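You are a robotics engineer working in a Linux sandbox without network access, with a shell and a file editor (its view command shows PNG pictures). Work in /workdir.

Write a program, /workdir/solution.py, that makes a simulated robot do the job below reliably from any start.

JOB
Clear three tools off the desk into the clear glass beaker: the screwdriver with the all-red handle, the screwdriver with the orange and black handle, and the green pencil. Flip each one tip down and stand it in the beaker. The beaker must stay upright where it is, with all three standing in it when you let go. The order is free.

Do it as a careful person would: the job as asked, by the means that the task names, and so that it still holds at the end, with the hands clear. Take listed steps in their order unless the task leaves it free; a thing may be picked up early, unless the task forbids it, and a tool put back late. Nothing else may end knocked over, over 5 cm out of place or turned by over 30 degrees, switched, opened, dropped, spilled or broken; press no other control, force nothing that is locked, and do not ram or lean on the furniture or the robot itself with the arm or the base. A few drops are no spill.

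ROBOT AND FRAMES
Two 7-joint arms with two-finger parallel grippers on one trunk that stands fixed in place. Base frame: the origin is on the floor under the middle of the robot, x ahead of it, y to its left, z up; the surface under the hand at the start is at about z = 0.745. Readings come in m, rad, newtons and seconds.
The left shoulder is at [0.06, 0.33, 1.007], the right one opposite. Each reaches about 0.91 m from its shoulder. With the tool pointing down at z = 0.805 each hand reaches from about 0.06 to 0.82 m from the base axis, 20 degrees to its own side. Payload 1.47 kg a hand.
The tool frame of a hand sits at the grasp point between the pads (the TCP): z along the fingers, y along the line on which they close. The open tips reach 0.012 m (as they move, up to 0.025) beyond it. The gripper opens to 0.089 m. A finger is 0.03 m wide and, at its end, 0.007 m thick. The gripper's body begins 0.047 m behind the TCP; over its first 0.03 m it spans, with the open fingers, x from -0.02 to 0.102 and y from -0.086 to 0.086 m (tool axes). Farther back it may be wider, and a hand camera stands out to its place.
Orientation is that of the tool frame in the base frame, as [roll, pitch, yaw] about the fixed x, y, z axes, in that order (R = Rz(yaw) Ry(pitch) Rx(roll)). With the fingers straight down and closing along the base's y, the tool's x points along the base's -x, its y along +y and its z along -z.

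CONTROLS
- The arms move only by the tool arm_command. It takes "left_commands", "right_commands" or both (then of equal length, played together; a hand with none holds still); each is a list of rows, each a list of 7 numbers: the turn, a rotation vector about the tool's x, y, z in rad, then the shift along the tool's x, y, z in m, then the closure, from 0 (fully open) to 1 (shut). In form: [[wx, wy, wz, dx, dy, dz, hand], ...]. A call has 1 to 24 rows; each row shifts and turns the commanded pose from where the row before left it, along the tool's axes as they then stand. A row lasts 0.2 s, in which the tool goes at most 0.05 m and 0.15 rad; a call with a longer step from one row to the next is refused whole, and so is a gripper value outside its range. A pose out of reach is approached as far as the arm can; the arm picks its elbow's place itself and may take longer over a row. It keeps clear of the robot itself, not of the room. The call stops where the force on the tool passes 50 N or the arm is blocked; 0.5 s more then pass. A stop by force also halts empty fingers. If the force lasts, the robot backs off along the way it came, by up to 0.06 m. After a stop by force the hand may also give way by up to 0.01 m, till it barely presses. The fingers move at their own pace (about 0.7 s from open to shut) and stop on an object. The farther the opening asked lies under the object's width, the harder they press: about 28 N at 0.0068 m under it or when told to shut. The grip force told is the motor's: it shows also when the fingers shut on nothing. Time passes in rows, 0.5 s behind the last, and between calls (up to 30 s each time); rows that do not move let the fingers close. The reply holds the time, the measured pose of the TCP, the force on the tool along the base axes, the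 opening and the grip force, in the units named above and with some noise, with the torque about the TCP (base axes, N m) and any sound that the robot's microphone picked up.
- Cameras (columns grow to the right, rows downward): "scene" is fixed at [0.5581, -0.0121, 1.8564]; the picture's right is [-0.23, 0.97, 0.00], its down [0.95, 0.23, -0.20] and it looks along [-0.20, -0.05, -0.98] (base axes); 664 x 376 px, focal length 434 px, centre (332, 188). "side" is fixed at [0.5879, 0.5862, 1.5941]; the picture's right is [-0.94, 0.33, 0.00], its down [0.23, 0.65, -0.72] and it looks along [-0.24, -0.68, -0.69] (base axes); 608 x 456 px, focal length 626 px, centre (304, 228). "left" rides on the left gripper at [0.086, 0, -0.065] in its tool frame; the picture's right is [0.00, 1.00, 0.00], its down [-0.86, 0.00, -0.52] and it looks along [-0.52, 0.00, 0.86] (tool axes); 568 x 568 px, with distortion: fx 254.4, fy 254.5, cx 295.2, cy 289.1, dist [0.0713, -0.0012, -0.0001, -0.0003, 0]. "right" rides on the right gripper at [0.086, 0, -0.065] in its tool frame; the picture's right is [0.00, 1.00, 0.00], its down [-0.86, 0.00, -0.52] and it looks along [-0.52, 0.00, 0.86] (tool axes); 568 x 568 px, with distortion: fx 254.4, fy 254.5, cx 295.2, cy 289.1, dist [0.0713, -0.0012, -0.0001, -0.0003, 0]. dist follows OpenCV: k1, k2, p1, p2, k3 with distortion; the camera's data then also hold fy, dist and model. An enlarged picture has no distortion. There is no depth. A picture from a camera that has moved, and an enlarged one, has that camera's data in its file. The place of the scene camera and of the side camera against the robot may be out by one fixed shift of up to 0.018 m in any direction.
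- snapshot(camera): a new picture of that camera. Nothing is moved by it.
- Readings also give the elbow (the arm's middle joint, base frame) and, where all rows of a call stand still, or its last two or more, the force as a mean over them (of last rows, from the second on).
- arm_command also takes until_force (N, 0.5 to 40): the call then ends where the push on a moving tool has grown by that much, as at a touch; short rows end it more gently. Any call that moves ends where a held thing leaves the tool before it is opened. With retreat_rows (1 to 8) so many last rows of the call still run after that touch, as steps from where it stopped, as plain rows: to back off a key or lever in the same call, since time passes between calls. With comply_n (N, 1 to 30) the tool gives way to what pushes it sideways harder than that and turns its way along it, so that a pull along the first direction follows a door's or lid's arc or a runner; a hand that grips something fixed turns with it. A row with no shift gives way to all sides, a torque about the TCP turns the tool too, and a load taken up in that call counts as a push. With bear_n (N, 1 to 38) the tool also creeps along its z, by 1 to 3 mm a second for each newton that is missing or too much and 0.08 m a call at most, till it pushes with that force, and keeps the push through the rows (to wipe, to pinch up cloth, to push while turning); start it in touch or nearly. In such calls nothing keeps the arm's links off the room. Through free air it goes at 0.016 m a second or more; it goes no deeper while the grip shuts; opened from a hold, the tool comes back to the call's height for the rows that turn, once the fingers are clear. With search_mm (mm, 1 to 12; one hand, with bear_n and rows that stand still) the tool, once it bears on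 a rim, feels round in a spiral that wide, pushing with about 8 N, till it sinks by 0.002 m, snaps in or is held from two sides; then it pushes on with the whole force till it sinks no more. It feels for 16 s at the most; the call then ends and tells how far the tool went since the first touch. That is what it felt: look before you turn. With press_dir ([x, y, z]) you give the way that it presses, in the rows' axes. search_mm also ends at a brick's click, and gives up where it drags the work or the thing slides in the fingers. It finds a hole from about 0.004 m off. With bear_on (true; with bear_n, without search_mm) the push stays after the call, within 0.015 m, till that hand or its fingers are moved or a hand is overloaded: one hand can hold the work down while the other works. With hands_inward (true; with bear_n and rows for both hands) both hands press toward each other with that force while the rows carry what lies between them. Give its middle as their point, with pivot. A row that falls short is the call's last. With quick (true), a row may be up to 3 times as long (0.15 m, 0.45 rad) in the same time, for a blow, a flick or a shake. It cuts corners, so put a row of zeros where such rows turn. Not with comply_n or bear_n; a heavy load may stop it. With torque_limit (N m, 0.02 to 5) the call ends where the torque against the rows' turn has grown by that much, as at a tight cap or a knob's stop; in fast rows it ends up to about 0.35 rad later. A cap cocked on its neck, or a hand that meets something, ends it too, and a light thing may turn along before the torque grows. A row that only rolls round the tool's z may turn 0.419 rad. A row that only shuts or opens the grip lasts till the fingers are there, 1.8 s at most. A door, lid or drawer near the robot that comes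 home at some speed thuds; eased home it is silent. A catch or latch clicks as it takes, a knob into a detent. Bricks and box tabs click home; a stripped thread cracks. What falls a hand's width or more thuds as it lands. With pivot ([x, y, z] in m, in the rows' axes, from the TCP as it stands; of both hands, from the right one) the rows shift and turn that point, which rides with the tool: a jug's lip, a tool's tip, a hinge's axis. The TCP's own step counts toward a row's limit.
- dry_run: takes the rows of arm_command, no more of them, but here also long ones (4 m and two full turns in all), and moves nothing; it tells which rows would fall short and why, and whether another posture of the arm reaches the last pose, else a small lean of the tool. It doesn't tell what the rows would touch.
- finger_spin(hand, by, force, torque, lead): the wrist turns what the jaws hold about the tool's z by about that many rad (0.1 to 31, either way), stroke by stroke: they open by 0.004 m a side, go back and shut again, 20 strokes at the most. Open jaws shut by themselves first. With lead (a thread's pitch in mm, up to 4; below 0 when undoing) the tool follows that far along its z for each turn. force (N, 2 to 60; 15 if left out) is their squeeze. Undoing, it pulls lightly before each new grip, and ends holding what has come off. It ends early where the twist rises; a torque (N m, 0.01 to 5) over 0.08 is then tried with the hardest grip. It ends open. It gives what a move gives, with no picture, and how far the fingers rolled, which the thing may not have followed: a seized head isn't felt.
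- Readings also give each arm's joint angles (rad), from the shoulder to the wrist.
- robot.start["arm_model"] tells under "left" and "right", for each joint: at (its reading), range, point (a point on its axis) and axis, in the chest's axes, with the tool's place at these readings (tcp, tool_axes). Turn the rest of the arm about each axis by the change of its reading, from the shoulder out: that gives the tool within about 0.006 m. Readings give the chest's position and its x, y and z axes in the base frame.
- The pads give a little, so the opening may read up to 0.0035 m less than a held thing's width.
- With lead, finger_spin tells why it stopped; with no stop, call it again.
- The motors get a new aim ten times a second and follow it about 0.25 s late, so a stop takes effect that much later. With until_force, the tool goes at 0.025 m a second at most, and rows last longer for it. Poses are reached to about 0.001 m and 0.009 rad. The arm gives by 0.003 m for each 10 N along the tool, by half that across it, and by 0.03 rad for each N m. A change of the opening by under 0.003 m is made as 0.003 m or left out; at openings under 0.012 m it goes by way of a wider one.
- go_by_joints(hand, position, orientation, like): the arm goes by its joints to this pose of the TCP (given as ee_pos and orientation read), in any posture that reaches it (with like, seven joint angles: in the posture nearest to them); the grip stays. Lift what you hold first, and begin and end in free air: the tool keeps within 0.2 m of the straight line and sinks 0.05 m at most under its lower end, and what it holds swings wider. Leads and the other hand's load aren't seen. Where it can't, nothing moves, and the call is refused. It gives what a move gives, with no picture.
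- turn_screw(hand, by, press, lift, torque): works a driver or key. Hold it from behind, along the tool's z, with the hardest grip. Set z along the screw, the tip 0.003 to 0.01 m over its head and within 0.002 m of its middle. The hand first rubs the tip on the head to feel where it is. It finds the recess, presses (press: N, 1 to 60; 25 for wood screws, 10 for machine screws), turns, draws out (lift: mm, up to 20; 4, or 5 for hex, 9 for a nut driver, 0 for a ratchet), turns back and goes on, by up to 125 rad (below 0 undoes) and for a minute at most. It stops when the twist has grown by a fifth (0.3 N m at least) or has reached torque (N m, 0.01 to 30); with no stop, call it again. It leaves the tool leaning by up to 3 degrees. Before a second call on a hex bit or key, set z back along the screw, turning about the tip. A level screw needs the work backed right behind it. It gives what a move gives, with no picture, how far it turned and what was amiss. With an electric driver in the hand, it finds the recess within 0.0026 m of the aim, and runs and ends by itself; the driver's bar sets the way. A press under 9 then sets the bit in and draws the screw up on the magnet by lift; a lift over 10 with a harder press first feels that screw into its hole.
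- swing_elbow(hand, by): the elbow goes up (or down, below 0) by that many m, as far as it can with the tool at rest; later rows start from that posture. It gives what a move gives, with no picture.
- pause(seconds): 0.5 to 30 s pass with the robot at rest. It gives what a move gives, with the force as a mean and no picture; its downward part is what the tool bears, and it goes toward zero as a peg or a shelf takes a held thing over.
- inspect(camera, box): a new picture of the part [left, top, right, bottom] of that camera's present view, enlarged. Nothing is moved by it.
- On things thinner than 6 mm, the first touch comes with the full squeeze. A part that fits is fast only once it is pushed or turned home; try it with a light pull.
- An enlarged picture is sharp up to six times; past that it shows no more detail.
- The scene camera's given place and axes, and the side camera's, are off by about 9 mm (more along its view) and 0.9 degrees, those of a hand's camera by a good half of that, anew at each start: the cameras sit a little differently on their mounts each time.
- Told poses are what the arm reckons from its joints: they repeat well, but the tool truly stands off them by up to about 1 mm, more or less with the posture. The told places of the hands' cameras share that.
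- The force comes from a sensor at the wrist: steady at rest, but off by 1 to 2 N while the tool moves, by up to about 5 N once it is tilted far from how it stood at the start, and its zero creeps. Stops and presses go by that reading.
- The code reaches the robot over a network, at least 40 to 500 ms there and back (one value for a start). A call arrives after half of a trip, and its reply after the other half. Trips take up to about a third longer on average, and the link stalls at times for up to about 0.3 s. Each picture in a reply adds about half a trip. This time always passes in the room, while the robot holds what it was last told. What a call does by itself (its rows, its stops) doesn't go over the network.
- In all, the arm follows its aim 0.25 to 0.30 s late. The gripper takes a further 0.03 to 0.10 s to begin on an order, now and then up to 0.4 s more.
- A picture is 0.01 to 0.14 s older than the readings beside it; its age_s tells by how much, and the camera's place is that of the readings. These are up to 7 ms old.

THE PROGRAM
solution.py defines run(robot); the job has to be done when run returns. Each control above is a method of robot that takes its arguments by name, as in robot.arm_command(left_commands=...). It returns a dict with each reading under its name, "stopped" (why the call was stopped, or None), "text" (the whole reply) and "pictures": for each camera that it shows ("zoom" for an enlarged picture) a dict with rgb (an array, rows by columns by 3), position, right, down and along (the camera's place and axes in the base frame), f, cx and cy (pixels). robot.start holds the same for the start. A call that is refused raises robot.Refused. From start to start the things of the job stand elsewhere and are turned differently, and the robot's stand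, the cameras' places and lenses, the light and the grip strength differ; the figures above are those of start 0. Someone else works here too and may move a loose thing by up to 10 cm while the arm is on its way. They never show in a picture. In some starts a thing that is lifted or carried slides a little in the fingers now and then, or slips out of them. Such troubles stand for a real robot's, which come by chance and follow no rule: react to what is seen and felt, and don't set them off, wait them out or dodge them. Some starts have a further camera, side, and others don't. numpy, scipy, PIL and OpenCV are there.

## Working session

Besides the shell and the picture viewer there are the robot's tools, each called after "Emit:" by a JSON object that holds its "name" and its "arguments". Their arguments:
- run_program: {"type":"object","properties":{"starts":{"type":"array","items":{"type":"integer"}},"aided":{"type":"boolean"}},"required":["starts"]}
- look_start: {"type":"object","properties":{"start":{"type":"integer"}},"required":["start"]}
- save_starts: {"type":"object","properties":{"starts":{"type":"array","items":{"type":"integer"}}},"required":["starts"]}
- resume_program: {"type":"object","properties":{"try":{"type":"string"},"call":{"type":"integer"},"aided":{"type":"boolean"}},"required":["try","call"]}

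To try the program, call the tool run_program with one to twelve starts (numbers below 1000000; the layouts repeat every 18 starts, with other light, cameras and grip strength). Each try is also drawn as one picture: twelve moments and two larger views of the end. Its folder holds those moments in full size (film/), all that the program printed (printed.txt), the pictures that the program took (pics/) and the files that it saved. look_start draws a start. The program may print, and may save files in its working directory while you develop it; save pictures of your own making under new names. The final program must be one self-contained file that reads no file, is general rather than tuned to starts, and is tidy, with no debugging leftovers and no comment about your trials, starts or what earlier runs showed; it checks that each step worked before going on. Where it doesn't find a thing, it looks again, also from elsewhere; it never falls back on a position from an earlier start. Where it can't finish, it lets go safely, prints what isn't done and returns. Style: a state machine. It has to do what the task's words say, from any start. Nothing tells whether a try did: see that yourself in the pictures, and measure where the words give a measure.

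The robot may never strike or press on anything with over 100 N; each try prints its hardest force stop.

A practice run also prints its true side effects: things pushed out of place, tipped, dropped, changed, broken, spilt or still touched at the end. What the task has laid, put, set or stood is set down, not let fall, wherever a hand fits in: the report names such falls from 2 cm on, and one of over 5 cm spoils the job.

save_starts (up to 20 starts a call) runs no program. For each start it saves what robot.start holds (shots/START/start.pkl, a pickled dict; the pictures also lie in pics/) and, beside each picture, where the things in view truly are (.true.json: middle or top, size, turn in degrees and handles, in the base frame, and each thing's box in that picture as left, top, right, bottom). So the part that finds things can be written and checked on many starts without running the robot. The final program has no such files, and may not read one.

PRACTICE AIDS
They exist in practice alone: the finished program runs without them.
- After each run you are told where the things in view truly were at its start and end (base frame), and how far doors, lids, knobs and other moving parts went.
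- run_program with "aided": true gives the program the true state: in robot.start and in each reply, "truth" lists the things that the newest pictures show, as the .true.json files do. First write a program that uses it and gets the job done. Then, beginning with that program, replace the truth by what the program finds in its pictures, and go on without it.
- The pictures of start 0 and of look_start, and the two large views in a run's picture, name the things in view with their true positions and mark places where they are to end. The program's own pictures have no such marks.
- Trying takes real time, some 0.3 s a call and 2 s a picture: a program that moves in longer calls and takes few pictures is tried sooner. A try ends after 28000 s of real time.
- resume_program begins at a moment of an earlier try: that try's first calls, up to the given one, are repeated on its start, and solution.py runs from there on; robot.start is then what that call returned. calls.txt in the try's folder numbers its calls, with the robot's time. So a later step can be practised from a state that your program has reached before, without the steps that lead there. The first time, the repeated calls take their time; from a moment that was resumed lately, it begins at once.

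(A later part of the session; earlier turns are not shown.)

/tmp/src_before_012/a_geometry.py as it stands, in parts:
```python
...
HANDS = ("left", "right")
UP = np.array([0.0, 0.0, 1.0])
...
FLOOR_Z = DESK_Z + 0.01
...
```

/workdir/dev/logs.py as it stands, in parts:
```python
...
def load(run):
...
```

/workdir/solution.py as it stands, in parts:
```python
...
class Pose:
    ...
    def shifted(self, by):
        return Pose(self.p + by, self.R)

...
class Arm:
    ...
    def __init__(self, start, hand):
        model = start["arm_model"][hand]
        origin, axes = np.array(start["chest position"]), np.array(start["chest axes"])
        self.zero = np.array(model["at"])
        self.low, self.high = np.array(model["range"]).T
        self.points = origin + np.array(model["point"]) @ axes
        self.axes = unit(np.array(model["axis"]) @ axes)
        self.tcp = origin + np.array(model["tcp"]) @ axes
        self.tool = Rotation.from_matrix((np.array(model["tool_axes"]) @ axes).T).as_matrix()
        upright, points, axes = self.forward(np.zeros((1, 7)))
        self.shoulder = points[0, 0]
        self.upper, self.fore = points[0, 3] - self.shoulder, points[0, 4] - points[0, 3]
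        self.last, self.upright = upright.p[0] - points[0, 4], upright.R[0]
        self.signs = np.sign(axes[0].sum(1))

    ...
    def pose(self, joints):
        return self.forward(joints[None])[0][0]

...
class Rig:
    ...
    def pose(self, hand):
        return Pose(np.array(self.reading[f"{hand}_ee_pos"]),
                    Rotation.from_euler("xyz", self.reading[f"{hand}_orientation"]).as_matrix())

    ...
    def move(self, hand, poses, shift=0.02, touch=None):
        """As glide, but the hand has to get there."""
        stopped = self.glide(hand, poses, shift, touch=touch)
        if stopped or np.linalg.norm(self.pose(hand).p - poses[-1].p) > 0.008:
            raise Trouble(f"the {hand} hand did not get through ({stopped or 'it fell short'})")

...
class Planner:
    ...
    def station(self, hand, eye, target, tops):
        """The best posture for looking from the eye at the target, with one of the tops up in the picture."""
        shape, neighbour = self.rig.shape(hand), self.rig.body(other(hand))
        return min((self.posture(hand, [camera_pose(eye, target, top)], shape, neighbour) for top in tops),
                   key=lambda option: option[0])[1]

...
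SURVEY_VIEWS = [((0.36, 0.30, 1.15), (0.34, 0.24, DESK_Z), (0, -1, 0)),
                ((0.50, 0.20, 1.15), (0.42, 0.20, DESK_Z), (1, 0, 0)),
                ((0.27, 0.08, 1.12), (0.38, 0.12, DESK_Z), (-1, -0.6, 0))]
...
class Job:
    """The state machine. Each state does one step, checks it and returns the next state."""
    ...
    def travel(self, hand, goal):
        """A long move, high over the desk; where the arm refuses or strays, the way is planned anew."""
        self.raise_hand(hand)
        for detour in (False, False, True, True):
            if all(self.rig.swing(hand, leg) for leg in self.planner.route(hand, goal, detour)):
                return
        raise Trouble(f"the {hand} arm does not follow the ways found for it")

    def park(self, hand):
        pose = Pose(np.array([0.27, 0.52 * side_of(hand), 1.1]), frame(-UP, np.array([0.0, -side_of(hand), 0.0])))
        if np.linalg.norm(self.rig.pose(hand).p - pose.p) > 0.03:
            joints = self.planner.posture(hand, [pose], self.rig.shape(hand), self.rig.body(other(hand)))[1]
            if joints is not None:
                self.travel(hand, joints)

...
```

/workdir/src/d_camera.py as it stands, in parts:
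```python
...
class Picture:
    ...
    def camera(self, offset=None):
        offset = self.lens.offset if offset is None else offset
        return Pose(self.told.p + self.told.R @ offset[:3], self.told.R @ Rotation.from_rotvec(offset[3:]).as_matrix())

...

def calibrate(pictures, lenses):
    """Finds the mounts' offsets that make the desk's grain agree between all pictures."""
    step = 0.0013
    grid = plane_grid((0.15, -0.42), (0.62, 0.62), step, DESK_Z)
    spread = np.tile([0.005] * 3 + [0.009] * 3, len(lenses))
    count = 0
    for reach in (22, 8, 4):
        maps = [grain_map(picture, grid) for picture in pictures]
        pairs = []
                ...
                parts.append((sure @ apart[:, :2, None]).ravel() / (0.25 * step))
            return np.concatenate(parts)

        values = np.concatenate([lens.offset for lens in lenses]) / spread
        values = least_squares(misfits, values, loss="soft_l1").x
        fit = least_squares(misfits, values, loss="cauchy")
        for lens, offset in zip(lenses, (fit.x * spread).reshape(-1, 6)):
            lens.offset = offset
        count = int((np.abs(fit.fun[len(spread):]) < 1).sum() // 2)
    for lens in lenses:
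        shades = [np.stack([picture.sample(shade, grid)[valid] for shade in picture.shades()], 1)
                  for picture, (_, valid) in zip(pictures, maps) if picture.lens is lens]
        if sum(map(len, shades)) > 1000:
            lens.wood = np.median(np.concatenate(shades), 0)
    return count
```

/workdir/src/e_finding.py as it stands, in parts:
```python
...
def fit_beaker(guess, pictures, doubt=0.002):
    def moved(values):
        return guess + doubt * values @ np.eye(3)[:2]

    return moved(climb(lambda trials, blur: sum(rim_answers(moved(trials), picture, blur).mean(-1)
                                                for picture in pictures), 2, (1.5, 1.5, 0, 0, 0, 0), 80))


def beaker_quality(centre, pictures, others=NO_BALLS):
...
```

View /workdir/dev/m.png

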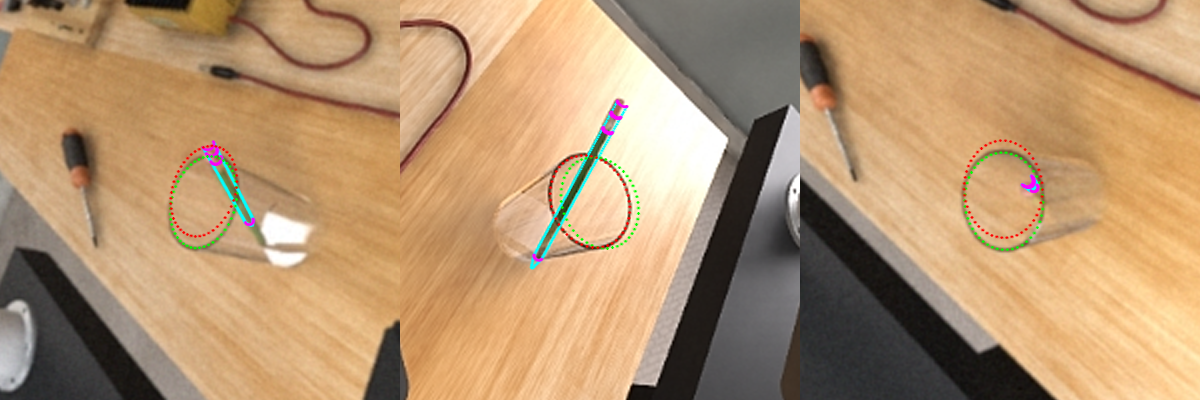

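```bash
cd /workdir && cat > dev/t46.py <<'E'
exec(open('dev/logs.py').read())
for r in sys.argv[1:]:
    P=load(r);S=P[:6];true=np.array(P[0].T['glass beaker']['centre'])*[1,1,0]+FLOOR_Z*UP
    out={h:[] for h in HANDS}
    for p in P:
        if p.state in('survey','check','aim') and beaker_quality(c:=fit_beaker(true,[p],0.005),[p])>0.4:out[p.hand].append((c-true)[:2]*1000)
    print(r,*[(h,len(v),'rms %.1f max %.1f'%(np.sqrt((np.array(v)**2).sum(1).mean()),np.linalg.norm(v,axis=1).max()),[p for p in P if p.hand==h][-1].lens.offset.round(4)) for h,v in out.items()],flush=True)
E
python3 dev/t46.py $(ls runs | grep "^0\(15\|16\|19\|20\)_"); python3 - <<'E'
import cv2,glob,numpy as np
fs=sorted(f for f in glob.glob('/workdir/runs/020_start107/pics/*.png') if '/000_' not in f)[:6]
ims=[cv2.resize(cv2.imread(f),(480,480)) for f in fs];cv2.imwrite('/workdir/dev/m.png',np.vstack([np.hstack(ims[:3]),np.hstack(ims[3:])]))
E
```

```text
015_start51 ('left', 8, 'rms 1.2 max 2.4', array([-0.0039,  0.0018,  0.0008,  0.0017, -0.0037, -0.005 ])) ('right', 6, 'rms 1.5 max 3.0', array([-0.0055,  0.0012,  0.0092, -0.0054,  0.0002,  0.0025]))
015_start54 ('left', 5, 'rms 1.8 max 2.4', array([-0.0013,  0.0015,  0.0042,  0.0036, -0.0022, -0.0115])) ('right', 18, 'rms 2.1 max 2.9', array([-0.0037, -0.0033,  0.0033,  0.0005, -0.0056, -0.0072]))
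015_start66 ('left', 10, 'rms 1.9 max 3.7', array([ 0.0025,  0.0007, -0.0057, -0.0035,  0.0035,  0.0113])) ('right', 8, 'rms 1.2 max 1.7', array([-0.0001, -0.003 ,  0.0022,  0.0063, -0.0036,  0.0001]))
015_start67 ('left', 6, 'rms 1.5 max 2.5', array([-0.0007,  0.0012,  0.0042, -0.0047,  0.0061, -0.0135])) ('right', 8, 'rms 2.0 max 2.7', array([-0.0008,  0.0004, -0.001 ,  0.0053,  0.0053, -0.0165]))
015_start69 ('left', 9, 'rms 1.2 max 1.8', array([-0.0042,  0.0012,  0.003 ,  0.001 , -0.002 ,  0.0066])) ('right', 6, 'rms 1.3 max 1.7', array([-0.0062, -0.002 ,  0.0041,  0.0007, -0.0028,  0.0064]))
015_start72 ('left', 11, 'rms 2.1 max 3.3', array([ 0.0067, -0.0022, -0.0056,  0.0125, -0.002 , -0.0056])) ('right', 8, 'rms 1.4 max 2.4', array([-0.0025,  0.0005,  0.0182,  0.0015,  0.0054, -0.0055]))
016_start76 ('left', 4, 'rms 0.9 max 1.4', array([-0.0017, -0.0005,  0.0086, -0.0057,  0.0053, -0.0033])) ('right', 17, 'rms 2.0 max 3.0', array([-0.0025, -0.004 ,  0.0008, -0.0034,  0.007 ,  0.0093]))
016_start78 ('left', 10, 'rms 2.4 max 3.4', array([-0.001 , -0.0001,  0.0024, -0.0042,  0.004 ,  0.0028])) ('right', 6, 'rms 2.6 max 4.5', array([ 0.0015,  0.004 , -0.0001,  0.0132,  0.0003, -0.0007]))
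016_start81 ('left', 13, 'rms 1.6 max 2.6', array([ 0.0014, -0.0005,  0.0103,  0.0099,  0.0032,  0.0051])) ('right', 9, 'rms 1.5 max 2.3', array([ 0.0018,  0.0061, -0.0042, -0.0037,  0.0043,  0.0026]))
016_start83 ('left', 10, 'rms 1.3 max 1.6', array([ 0.0017, -0.0023, -0.0077,  0.003 ,  0.0107,  0.0028])) ('right', 11, 'rms 1.2 max 1.8', array([-0.0053, -0.002 ,  0.0186, -0.0025,  0.0064, -0.0009]))
016_start87 ('left', 8, 'rms 9.1 max 25.4', array([ 0.0003,  0.0062,  0.0079, -0.0097, -0.    , -0.0092])) ('right', 7, 'rms 8.9 max 23.4', array([-0.0002, -0.0012, -0.0087,  0.0099, -0.0066,  0.0042]))
016_start90 ('left', 7, 'rms 1.8 max 2.0', array([ 0.0046, -0.0016, -0.0057, -0.0099,  0.0004,  0.0054])) ('right', 7, 'rms 0.8 max 1.0', array([-0.0025, -0.0053, -0.0062, -0.0061, -0.013 ,  0.0063]))
019_start100 ('left', 7, 'rms 1.8 max 2.4', array([-0.0035, -0.0001,  0.0066, -0.0009,  0.0012, -0.0075])) ('right', 12, 'rms 2.5 max 3.6', array([ 0.0015,  0.0048,  0.0017, -0.0042, -0.0094, -0.0005]))
019_start91 ('left', 10, 'rms 0.9 max 1.7', array([-0.0022,  0.0071, -0.0044, -0.0045, -0.0008, -0.0016])) ('right', 10, 'rms 1.1 max 1.9', array([-0.0049,  0.0012, -0.0003,  0.0051, -0.    ,  0.0016]))
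019_start92 ('left', 8, 'rms 1.7 max 2.8', array([-0.0024, -0.0008, -0.0032, -0.0015,  0.0029, -0.0013])) ('right', 10, 'rms 1.7 max 2.6', array([ 0.0081, -0.0089, -0.0051, -0.0036,  0.0008,  0.0012]))
019_start93 ('left', 8, 'rms 1.2 max 1.7', array([ 0.0051, -0.0003, -0.0048,  0.0092, -0.0025,  0.0011])) ('right', 16, 'rms 1.8 max 2.4', array([ 0.0018,  0.0025, -0.0009,  0.0092,  0.0043, -0.0085]))
019_start97 ('left', 5, 'rms 0.9 max 1.1', array([ 0.0013, -0.004 ,  0.0003, -0.0069,  0.0007, -0.0127])) ('right', 11, 'rms 1.8 max 2.5', array([-0.0049, -0.0066, -0.0038, -0.0124,  0.0021,  0.0045]))
019_start98 ('left', 8, 'rms 1.6 max 1.9', array([-0.0045,  0.0018,  0.0088, -0.0068, -0.0024, -0.004 ])) ('right', 7, 'rms 2.0 max 2.8', array([-0.0016,  0.001 ,  0.003 ,  0.0033,  0.0048, -0.0011]))
020_start102 ('left', 9, 'rms 0.8 max 1.7', array([ 0.0007,  0.0004, -0.0005, -0.0026,  0.002 ,  0.0028])) ('right', 6, 'rms 1.6 max 2.8', array([0.0055, 0.0006, 0.0048, 0.0024, 0.0006, 0.0027]))
020_start103 ('left', 8, 'rms 2.3 max 3.5', array([ 0.0045,  0.0014,  0.0039, -0.0078, -0.0113,  0.0004])) ('right', 7, 'rms 1.9 max 2.3', array([-0.0019,  0.0045,  0.0002,  0.0099,  0.0009, -0.0124]))
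020_start104 ('left', 8, 'rms 1.6 max 2.2', array([-0.0021,  0.0005, -0.0079, -0.0085, -0.0069,  0.0098])) ('right', 10, 'rms 1.6 max 2.5', array([-0.0023, -0.0053,  0.001 , -0.002 , -0.0034, -0.0026]))
020_start106 ('left', 8, 'rms 1.9 max 3.9', array([ 0.0014, -0.0005, -0.0066, -0.0026, -0.0099,  0.0036])) ('right', 8, 'rms 1.7 max 2.5', array([ 0.0008,  0.0016, -0.0035,  0.006 ,  0.0034, -0.0079]))
020_start107 ('left', 7, 'rms 5.4 max 7.6', array([-0.0034,  0.0027, -0.0099,  0.012 , -0.0063,  0.0132])) ('right', 12, 'rms 1.8 max 2.6', array([ 0.0001, -0.0038,  0.002 ,  0.0038, -0.0055,  0.0122]))
020_start110 ('left', 6, 'rms 1.2 max 2.0', array([ 0.0028, -0.0019, -0.0074,  0.0074,  0.0013, -0.0102])) ('right', 4, 'rms 0.4 max 0.4', array([-0.0003, -0.0007, -0.0083,  0.0057,  0.0087, -0.0025]))
```

View /workdir/dev/m.png

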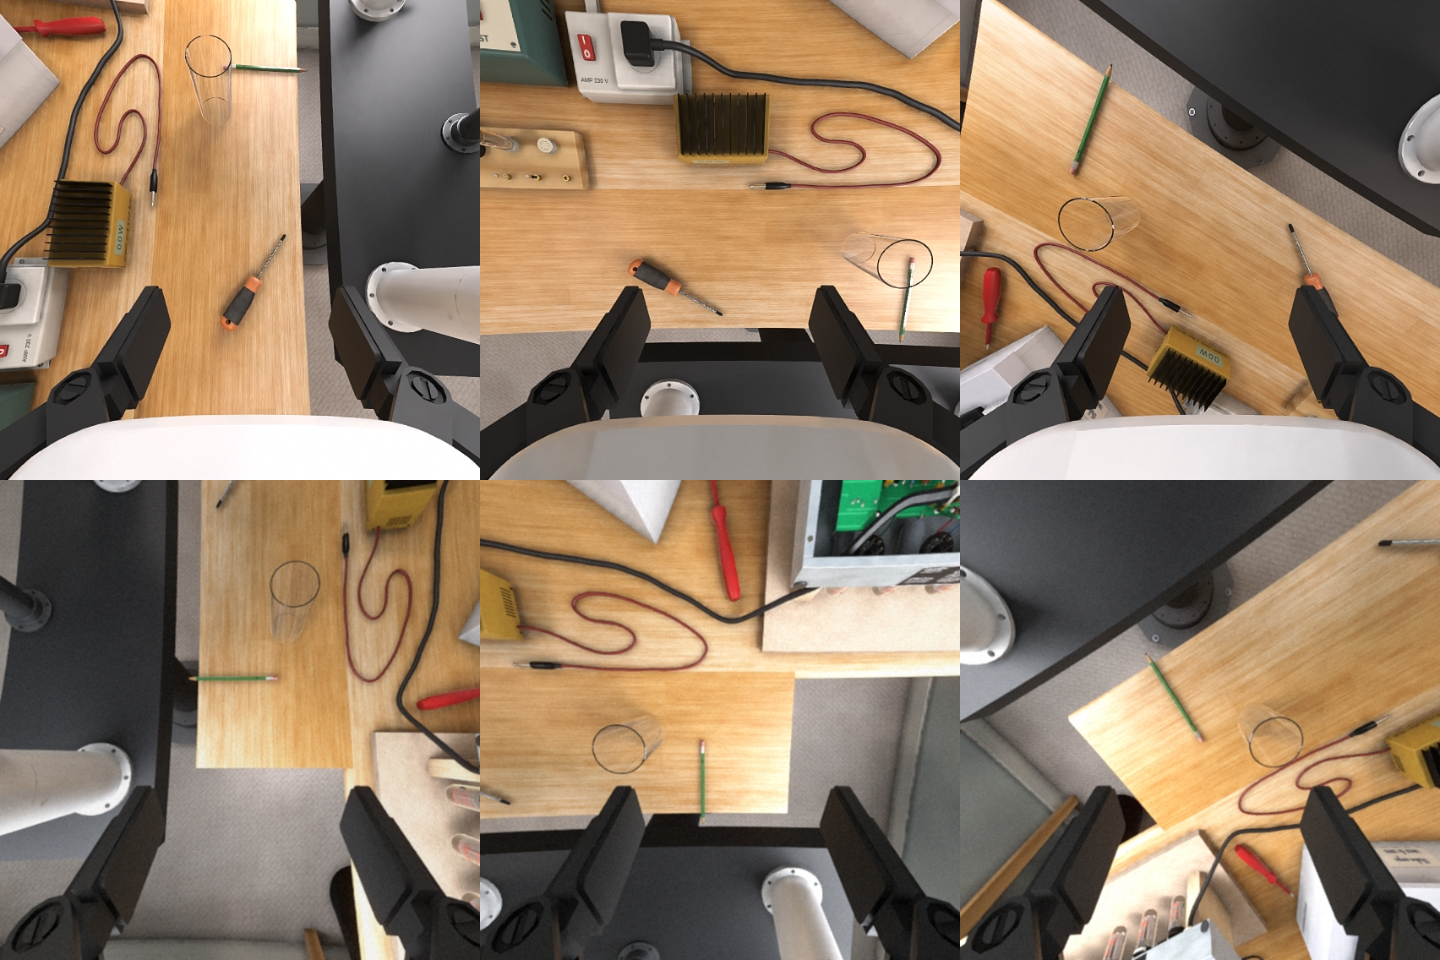

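```bash
cd /workdir && cat > dev/t47.py <<'E'
exec(open('dev/logs.py').read())
src=open('src/d_camera.py').read();src=src[src.index('def calibrate'):].replace("        count = int(","        k=len(spread);print(reach,[(pictures.index(p[0]),pictures.index(p[2]),len(p[1]),int((np.abs(fit.fun[k:(k:=k+2*len(p[1]))]).reshape(-1,2).max(1)<1).sum())) for p in pairs],(fit.x*spread).round(4),np.sqrt(np.diag(np.linalg.inv(fit.jac.T@fit.jac))).round(2))\n        count = int(");exec(src)
for r in sys.argv[1:]:
    P=load(r);S=P[:6];L=[S[0].lens,S[3].lens]
    for l in L:l.offset=np.zeros(6)
    print([json.load(open(p.file[:-3]+'json')).get('age_s') for p in S],calibrate(S,L))
    true=np.array(P[0].T['glass beaker']['centre'])*[1,1,0]+FLOOR_Z*UP
    for p in P:
        if p.hand=='left' and p.state in('survey','check','aim') and beaker_quality(c:=fit_beaker(true,[p],0.005),[p])>0.4:print(p.n,p.state,((c-true)[:2]*1000).round(1),p.camera().p-true,p.camera().R[:,1].round(1))
E
python3 dev/t47.py 020_start107 020_start104
```

```text
22 [(1, 0, 105, 1), (2, 0, 101, 1), (2, 1, 91, 0), (3, 0, 29, 21), (3, 1, 26, 1), (3, 2, 66, 1), (4, 0, 54, 37), (4, 1, 58, 7), (4, 2, 56, 0), (4, 3, 39, 7), (5, 0, 71, 66), (5, 1, 63, 0), (5, 2, 90, 3), (5, 3, 45, 26), (5, 4, 54, 39)] [-0.0028  0.0029 -0.0102  0.0121 -0.007   0.012  -0.0006 -0.0038  0.002   0.0037 -0.0038  0.0117] [0.09 0.07 0.06 0.1  0.11 0.05 0.06 0.07 0.06 0.1  0.06 0.03]
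8 [(1, 0, 119, 0), (2, 0, 118, 6), (2, 1, 91, 0), (3, 0, 39, 30), (3, 1, 40, 8), (3, 2, 76, 1), (4, 0, 57, 28), (4, 1, 63, 15), (4, 2, 47, 0), (4, 3, 42, 11), (5, 0, 82, 77), (5, 1, 68, 1), (5, 2, 94, 0), (5, 3, 46, 32), (5, 4, 55, 29)] [-0.0029  0.0027 -0.0105  0.0116 -0.0064  0.0119 -0.0003 -0.0039  0.0017  0.0036 -0.0045  0.0117] [0.07 0.06 0.06 0.08 0.08 0.04 0.06 0.06 0.05 0.08 0.06 0.03]
4 [(1, 0, 25, 0), (2, 0, 99, 2), (3, 0, 40, 36), (3, 1, 26, 0), (3, 2, 11, 2), (4, 0, 54, 23), (4, 1, 66, 9), (4, 2, 3, 1), (4, 3, 44, 14), (5, 0, 78, 77), (5, 1, 33, 0), (5, 2, 52, 1), (5, 3, 48, 28), (5, 4, 52, 15)] [-0.0034  0.0027 -0.0099  0.012  -0.0063  0.0132  0.0001 -0.0038  0.002   0.0038 -0.0055  0.0122] [0.11 0.09 0.06 0.11 0.12 0.06 0.06 0.07 0.06 0.09 0.06 0.03]
[0.123, 0.115, 0.129, 0.129, 0.131, 0.142] 395
4 survey [ 0.9 -0. ] [-0.0467  0.3487  0.4049] [ 0.   1.  -0.2]
6 survey [0.8 5.2] [0.0895 0.2475 0.4065] [-1.   0.   0.2]
8 survey [ 1.9 -5.1] [-0.1398  0.1212  0.3758] [0.8 0.5 0.3]
60 check [6.1 4.6] [0.1235 0.1881 0.3968] [-0.6  0.8 -0.2]
101 check [2.3 7.2] [0.1183 0.1866 0.3989] [-0.8 -0.3  0.5]
105 check [-2.2  3. ] [-0.1386  0.1531  0.3969] [-0.6 -0.8  0.1]
188 check [ 3.2 -2.7] [-0.1314  0.153   0.4011] [ 0.6  0.8 -0.2]
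22 [(1, 0, 115, 107), (2, 0, 111, 98), (2, 1, 104, 93), (3, 0, 38, 36), (3, 1, 45, 36), (3, 2, 65, 57), (4, 0, 61, 55), (4, 1, 66, 59), (4, 2, 77, 67), (4, 3, 82, 80), (5, 0, 76, 72), (5, 1, 82, 71), (5, 2, 116, 96), (5, 3, 91, 90), (5, 4, 95, 94)] [-0.0019  0.0005 -0.0081 -0.0086 -0.0073  0.0098 -0.0024 -0.0053  0.001  -0.002  -0.0032 -0.0026] [0.04 0.03 0.02 0.05 0.04 0.02 0.04 0.03 0.02 0.05 0.04 0.02]
8 [(1, 0, 139, 128), (2, 0, 135, 118), (2, 1, 109, 91), (3, 0, 54, 48), (3, 1, 47, 43), (3, 2, 80, 70), (4, 0, 58, 51), (4, 1, 73, 58), (4, 2, 83, 71), (4, 3, 89, 81), (5, 0, 88, 81), (5, 1, 87, 80), (5, 2, 135, 107), (5, 3, 108, 107), (5, 4, 99, 95)] [-0.002   0.0004 -0.0079 -0.0087 -0.0069  0.0099 -0.0024 -0.0054  0.001  -0.0021 -0.0032 -0.0025] [0.04 0.03 0.02 0.04 0.04 0.01 0.03 0.03 0.02 0.04 0.04 0.01]
4 [(1, 0, 142, 133), (2, 0, 124, 111), (2, 1, 113, 92), (3, 0, 53, 49), (3, 1, 51, 47), (3, 2, 74, 66), (4, 0, 67, 61), (4, 1, 78, 71), (4, 2, 83, 79), (4, 3, 99, 87), (5, 0, 79, 72), (5, 1, 86, 81), (5, 2, 121, 99), (5, 3, 98, 95), (5, 4, 106, 102)] [-0.0021  0.0005 -0.0079 -0.0085 -0.0069  0.0098 -0.0023 -0.0053  0.001  -0.002  -0.0034 -0.0026] [0.04 0.03 0.02 0.04 0.04 0.01 0.03 0.03 0.02 0.04 0.04 0.01]
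[0.038, 0.052, 0.049, 0.05, 0.043, 0.034] 1300
4 survey [0.7 1.6] [0.0227 0.3102 0.4027] [ 0.   1.  -0.1]
6 survey [1.3 1.5] [0.1609 0.2108 0.4034] [-1.   0.   0.2]
8 survey [ 0.8 -0.3] [-0.0714  0.0864  0.373 ] [0.8 0.5 0.3]
33 aim [ 1.1 -1. ] [0.0961 0.2333 0.3825] [-0.8  0.6 -0.3]
51 check [ 1.6 -0.6] [0.0963 0.2333 0.3829] [-0.8  0.6 -0.3]
56 check [ 2.2 -0.5] [0.126  0.1839 0.3962] [-0.6  0.8 -0.2]
119 check [ 0.1 -0.8] [0.1209 0.1846 0.398 ] [ 0.6 -0.8  0.2]
194 check [ 0.2 -1.2] [0.1201 0.1824 0.3993] [ 0.6 -0.8  0.2]
```

```bash
cd /workdir && cat src/*.py > solution.py && cat >> solution.py <<'E'
def run(robot):
    np.set_printoptions(precision=4,suppress=True,linewidth=200)
    j=Job(robot);rig=j.rig;hand='left';j.park('right')
    def rep(tag):
        r0=rig.reading;out=[]
        for k in range(4):
            r=robot.snapshot(camera=hand);d=r['pictures'][hand];out.append((r.get('time_s'),d.get('age_s'),np.array(d['position']),np.array(d['along']),cv2.cvtColor(np.asarray(d['rgb']),cv2.COLOR_RGB2GRAY).astype(np.float32)[40:300,150:410]))
            if k==2:robot.pause(seconds=0.5)
        print(tag,r0['time_s'],[(o[0],o[1],round(1000*np.linalg.norm(o[2]-out[-1][2]),2),round(1000*np.linalg.norm(o[3]-out[-1][3]),1),np.round(cv2.phaseCorrelate(o[4],out[-1][4],cv2.createHanningWindow((260,260),cv2.CV_32F))[0],2).tolist()) for o in out[:3]])
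    for eye,target,top in np.array(SURVEY_VIEWS):
        j.travel(hand,j.planner.station(hand,eye,target,[top]));rep('swing')
    rig.move(hand,[rig.pose(hand).shifted(0.1*UP)],0.015);rep('glide')
    rig.move(hand,[rig.pose(hand).shifted(-0.04*UP)],0.005,touch=3);rep('guarded')
    rig.move(hand,[rig.pose(hand).shifted([0.04,0,0])],0.005,touch=3);rep('guarded')
E
```

```text
(no output)
```

Emit:
{"name": "run_program", "arguments": {"starts": [107], "aided": true}}

```text
start 107: the program ran to its end; ended at 27 s after 37 calls; force stops 0; side effects: none; picture: runs/021_start107/film.png
truly, at the start (base frame, m): insulated screwdriver middle [0.728, -0.185, 0.755], turned 103.0 degrees; glass beaker middle [0.411, -0.045, 0.8], turned 26.0 degrees; cross screwdriver middle [0.329, 0.3, 0.76], turned -123.0 degrees; pencil middle [0.308, -0.145, 0.749], turned 179.0 degrees; rectifier retainer middle [0.623, -0.338, 0.857], turned to -0.0 degrees (shut 0.0, open 14.0); speaker plug middle [0.528, 0.13, 0.752], turned -177.0 degrees; dummy load middle [0.608, 0.21, 0.781], turned -90.0 degrees; rectifier valve middle [0.637, -0.347, 0.833], turned -91.0 degrees; fuse cap middle [0.594, -0.45, 0.896], turned -91.0 degrees; left power valve retainer middle [0.622, -0.404, 0.857], turned to -0.0 degrees (shut 0.0, open 14.0); speaker lead middle [0.574, -0.015, 0.748]; power valve middle [0.636, -0.413, 0.831], turned -91.0 degrees; pine block middle [0.701, -0.315, 0.815], turned -94.0 degrees; amplifier plug middle [0.705, 0.322, 0.793], turned -90.0 degrees; amplifier power switch middle [0.589, -0.507, 0.886], turned to -18.0 degrees (shut -18.0, open 18.0); amplifier cord middle [0.661, -0.028, 0.768]
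truly, at the end (base frame, m): insulated screwdriver middle [0.728, -0.185, 0.755], turned 103.0 degrees; glass beaker middle [0.411, -0.045, 0.8], turned 26.0 degrees; cross screwdriver middle [0.329, 0.3, 0.76], turned -123.0 degrees; pencil middle [0.308, -0.145, 0.749], turned 179.0 degrees; speaker plug middle [0.528, 0.13, 0.752], turned -177.0 degrees; fuse cap middle [0.594, -0.45, 0.896], turned -91.0 degrees; dummy load middle [0.608, 0.21, 0.781], turned -90.0 degrees; speaker lead middle [0.574, -0.015, 0.748]
truly, parts that move: rectifier retainer turns from 0 (shut) to 14 (open) degrees: -0 at the start, -0 to -0 on the way, -0 at the end; left power valve retainer turns from 0 (shut) to 14 (open) degrees: -0 at the start, -0 to -0 on the way, -0 at the end; amplifier power switch turns from -18 (shut) to 18 (open) degrees: -18 at the start, -18 to -18 on the way, -18 at the end; amplifier standby switch turns from -18 (shut) to 18 (open) degrees: 18 at the start, 18 to 18 on the way, 18 at the end; right power valve retainer turns from 0 (shut) to 14 (open) degrees: -0 at the start, -0 to -0 on the way, -0 at the end; bench outlet switch turns from -12 (shut) to 12 (open) degrees: -12 at the start, -12 to -12 on the way, -12 at the end
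swing 5.0 [(None, 0.121, np.float64(1.2), np.float64(1.9), [-1.22, -0.74]), (None, 0.111, np.float64(0.92), np.float64(1.8), [-0.68, 0.04]), (None, 0.124, np.float64(0.64), np.float64(1.5), [-0.51, -0.06])]
swing 9.8 [(None, 0.12, np.float64(0.24), np.float64(0.4), [-0.1, -0.21]), (None, 0.143, np.float64(0.17), np.float64(0.4), [-0.13, -0.22]), (None, 0.133, np.float64(0.14), np.float64(0.3), [-0.04, -0.22])]
swing 14.9 [(None, 0.122, np.float64(0.0), np.float64(0.5), [0.08, 0.04]), (None, 0.135, np.float64(0.0), np.float64(0.4), [0.08, 0.03]), (None, 0.125, np.float64(0.0), np.float64(0.3), [0.03, 0.01])]
glide 18.3 [(None, 0.137, np.float64(0.2), np.float64(0.6), [-0.07, 0.19]), (None, 0.127, np.float64(0.2), np.float64(0.4), [-0.05, 0.13]), (None, 0.14, np.float64(0.2), np.float64(0.3), [-0.06, 0.11])]
guarded 22.1 [(None, 0.129, np.float64(0.17), np.float64(0.2), [-0.02, -0.12]), (None, 0.142, np.float64(0.17), np.float64(0.1), [-0.03, -0.1]), (None, 0.122, np.float64(0.14), np.float64(0.0), [-0.06, -0.05])]
guarded 25.6 [(None, 0.134, np.float64(0.42), np.float64(0.4), [-0.03, 0.18]), (None, 0.114, np.float64(0.41), np.float64(0.4), [-0.07, 0.16]), (None, 0.137, np.float64(0.2), np.float64(0.3), [-0.05, 0.17])]
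```

```bash
cd /workdir && ls && wc -l src/*.py && cat dev/build.sh && cat src/g_rig.py
```

```text
dev
pics
runs
shots
solution.py
src
start0
  122 src/a_geometry.py
   85 src/b_tools.py
  145 src/c_arm.py
  216 src/d_camera.py
  248 src/e_finding.py
   85 src/f_room.py
  105 src/g_rig.py
  403 src/h_planner.py
  422 src/i_job.py
 1831 total
#!/bin/bash
cd /workdir
if [ "$1" = debug ]; then cat src/*.py dev/debug.py > solution.py; else cat src/*.py > solution.py; fi
python3 -c "import solution" && rm -rf __pycache__ && wc -l solution.py


# ------------------------------------------------------------------ driving the robot

def other(hand):
    return HANDS[1 - HANDS.index(hand)]


def side_of(hand):
    return 1 if hand == "left" else -1


class Rig:
    """The robot's controls and its latest readings."""

    def __init__(self, robot):
        self.robot, self.reading = robot, robot.start
        self.arms = {hand: Arm(robot.start, hand) for hand in HANDS}
        self.lenses = {hand: Lens() for hand in HANDS}
        self.asked_gap = {hand: self.gap(hand) for hand in HANDS}
        self.load = dict.fromkeys(HANDS)    # the tool in each hand, in the tool frame
        self.trail = {hand: [] for hand in HANDS}    # where each straight move has begun since the last long one

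    def pose(self, hand):
        return Pose(np.array(self.reading[f"{hand}_ee_pos"]),
                    Rotation.from_euler("xyz", self.reading[f"{hand}_orientation"]).as_matrix())

    def joints(self, hand):
        return np.array(self.reading[f"{hand}_joint angles"])

    def gap(self, hand):
        return self.reading[f"{hand}_finger_gap"]

    def grips(self, hand, kind):
        """Whether the shut fingers stand as far apart as the tool is thick."""
        return self.asked_gap[hand] == 0 and 0.55 * kind.width < self.gap(hand) < kind.width + 0.005

    def shape(self, hand):
        """The hand and its load in the tool frame."""
        return hand_balls(self.gap(hand)) + (self.load[hand].balls() if self.load[hand] else NO_BALLS)

    def body(self, hand):
        links = self.arms[hand].links(self.joints(hand)[None])[1]
        return (hand_balls(self.gap(hand)).at(self.pose(hand)) + Balls(links.centres[0], links.radii)
                + self.arms[hand].column())

    def look(self, hand):
        data = self.robot.snapshot(camera=hand)["pictures"][hand]
        return Picture(data, self.lenses[hand], self.body(other(hand)), in_view(self.gap(hand)).at(self.pose(hand)))

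    def rows(self, hand, poses, shift, angle):
        closure = float(np.clip(1 - self.asked_gap[hand] / FULL_GAP, 0, 1))
        at, rows = self.pose(hand), []
        for goal in poses:
            for pose in at.steps_to(goal, shift, angle):
                rows.append([*rotvec(at.R.T @ pose.R).tolist(), *(at.R.T @ (pose.p - at.p)).tolist(), closure])
                at = pose
        return rows

    def reaches(self, hand, poses):
        """Whether the robot itself finds that the hand can go through the poses in straight lines."""
        rows = self.rows(hand, poses, 0.05, 0.3)
        return "fall short" not in self.robot.dry_run(**{f"{hand}_commands": rows})["text"]

    def glide(self, hand, poses, shift=0.02, angle=0.08, touch=None):
        """Moves the hand in straight lines through the poses. Tells why it stopped short, if it did."""
        rows = self.rows(hand, poses, shift, angle)
        guard = {"until_force": touch} if touch else {}
        self.trail[hand].append(self.pose(hand))
        for i in range(0, len(rows), 24):
            self.reading = self.robot.arm_command(**{f"{hand}_commands": rows[i:i + 24]}, **guard)
            if self.reading["stopped"]:
                return self.reading["stopped"]
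        return None

    def move(self, hand, poses, shift=0.02, touch=None):
        """As glide, but the hand has to get there."""
        stopped = self.glide(hand, poses, shift, touch=touch)
        if stopped or np.linalg.norm(self.pose(hand).p - poses[-1].p) > 0.008:
            raise Trouble(f"the {hand} hand did not get through ({stopped or 'it fell short'})")

    def set_gap(self, hand, gap):
        if gap != self.asked_gap[hand]:
            self.asked_gap[hand] = gap
            self.glide(hand, [self.pose(hand)])

    def swing(self, hand, joints, halvings=4):
        """Goes by the joints to the given angles, in halves if the whole is refused. Tells whether it got there."""
        arm, start = self.arms[hand], self.joints(hand)
        pose = arm.pose(joints)
        with warnings.catch_warnings():
            warnings.simplefilter("ignore")
            orientation = Rotation.from_matrix(pose.R).as_euler("xyz").tolist()
        try:
            self.reading = self.robot.go_by_joints(hand=hand, position=pose.p.tolist(), orientation=orientation,
                                                   like=joints.tolist())
        except self.robot.Refused:
            return (halvings > 0 and self.swing(hand, (start + joints) / 2, halvings - 1)
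                    and self.swing(hand, joints, halvings - 1))
        self.trail[hand].clear()
        if self.reading["stopped"]:
            raise Trouble(f"the {hand} arm was stopped on its way ({self.reading['stopped']})")
        tools, links = arm.links(np.array([joints, self.joints(hand)]))
        wanted, reached = (self.shape(hand).at(tools) + links).centres
        return np.linalg.norm(wanted - reached, axis=1).max() < 0.035 and np.abs(joints - self.joints(hand)).max() < 1
```

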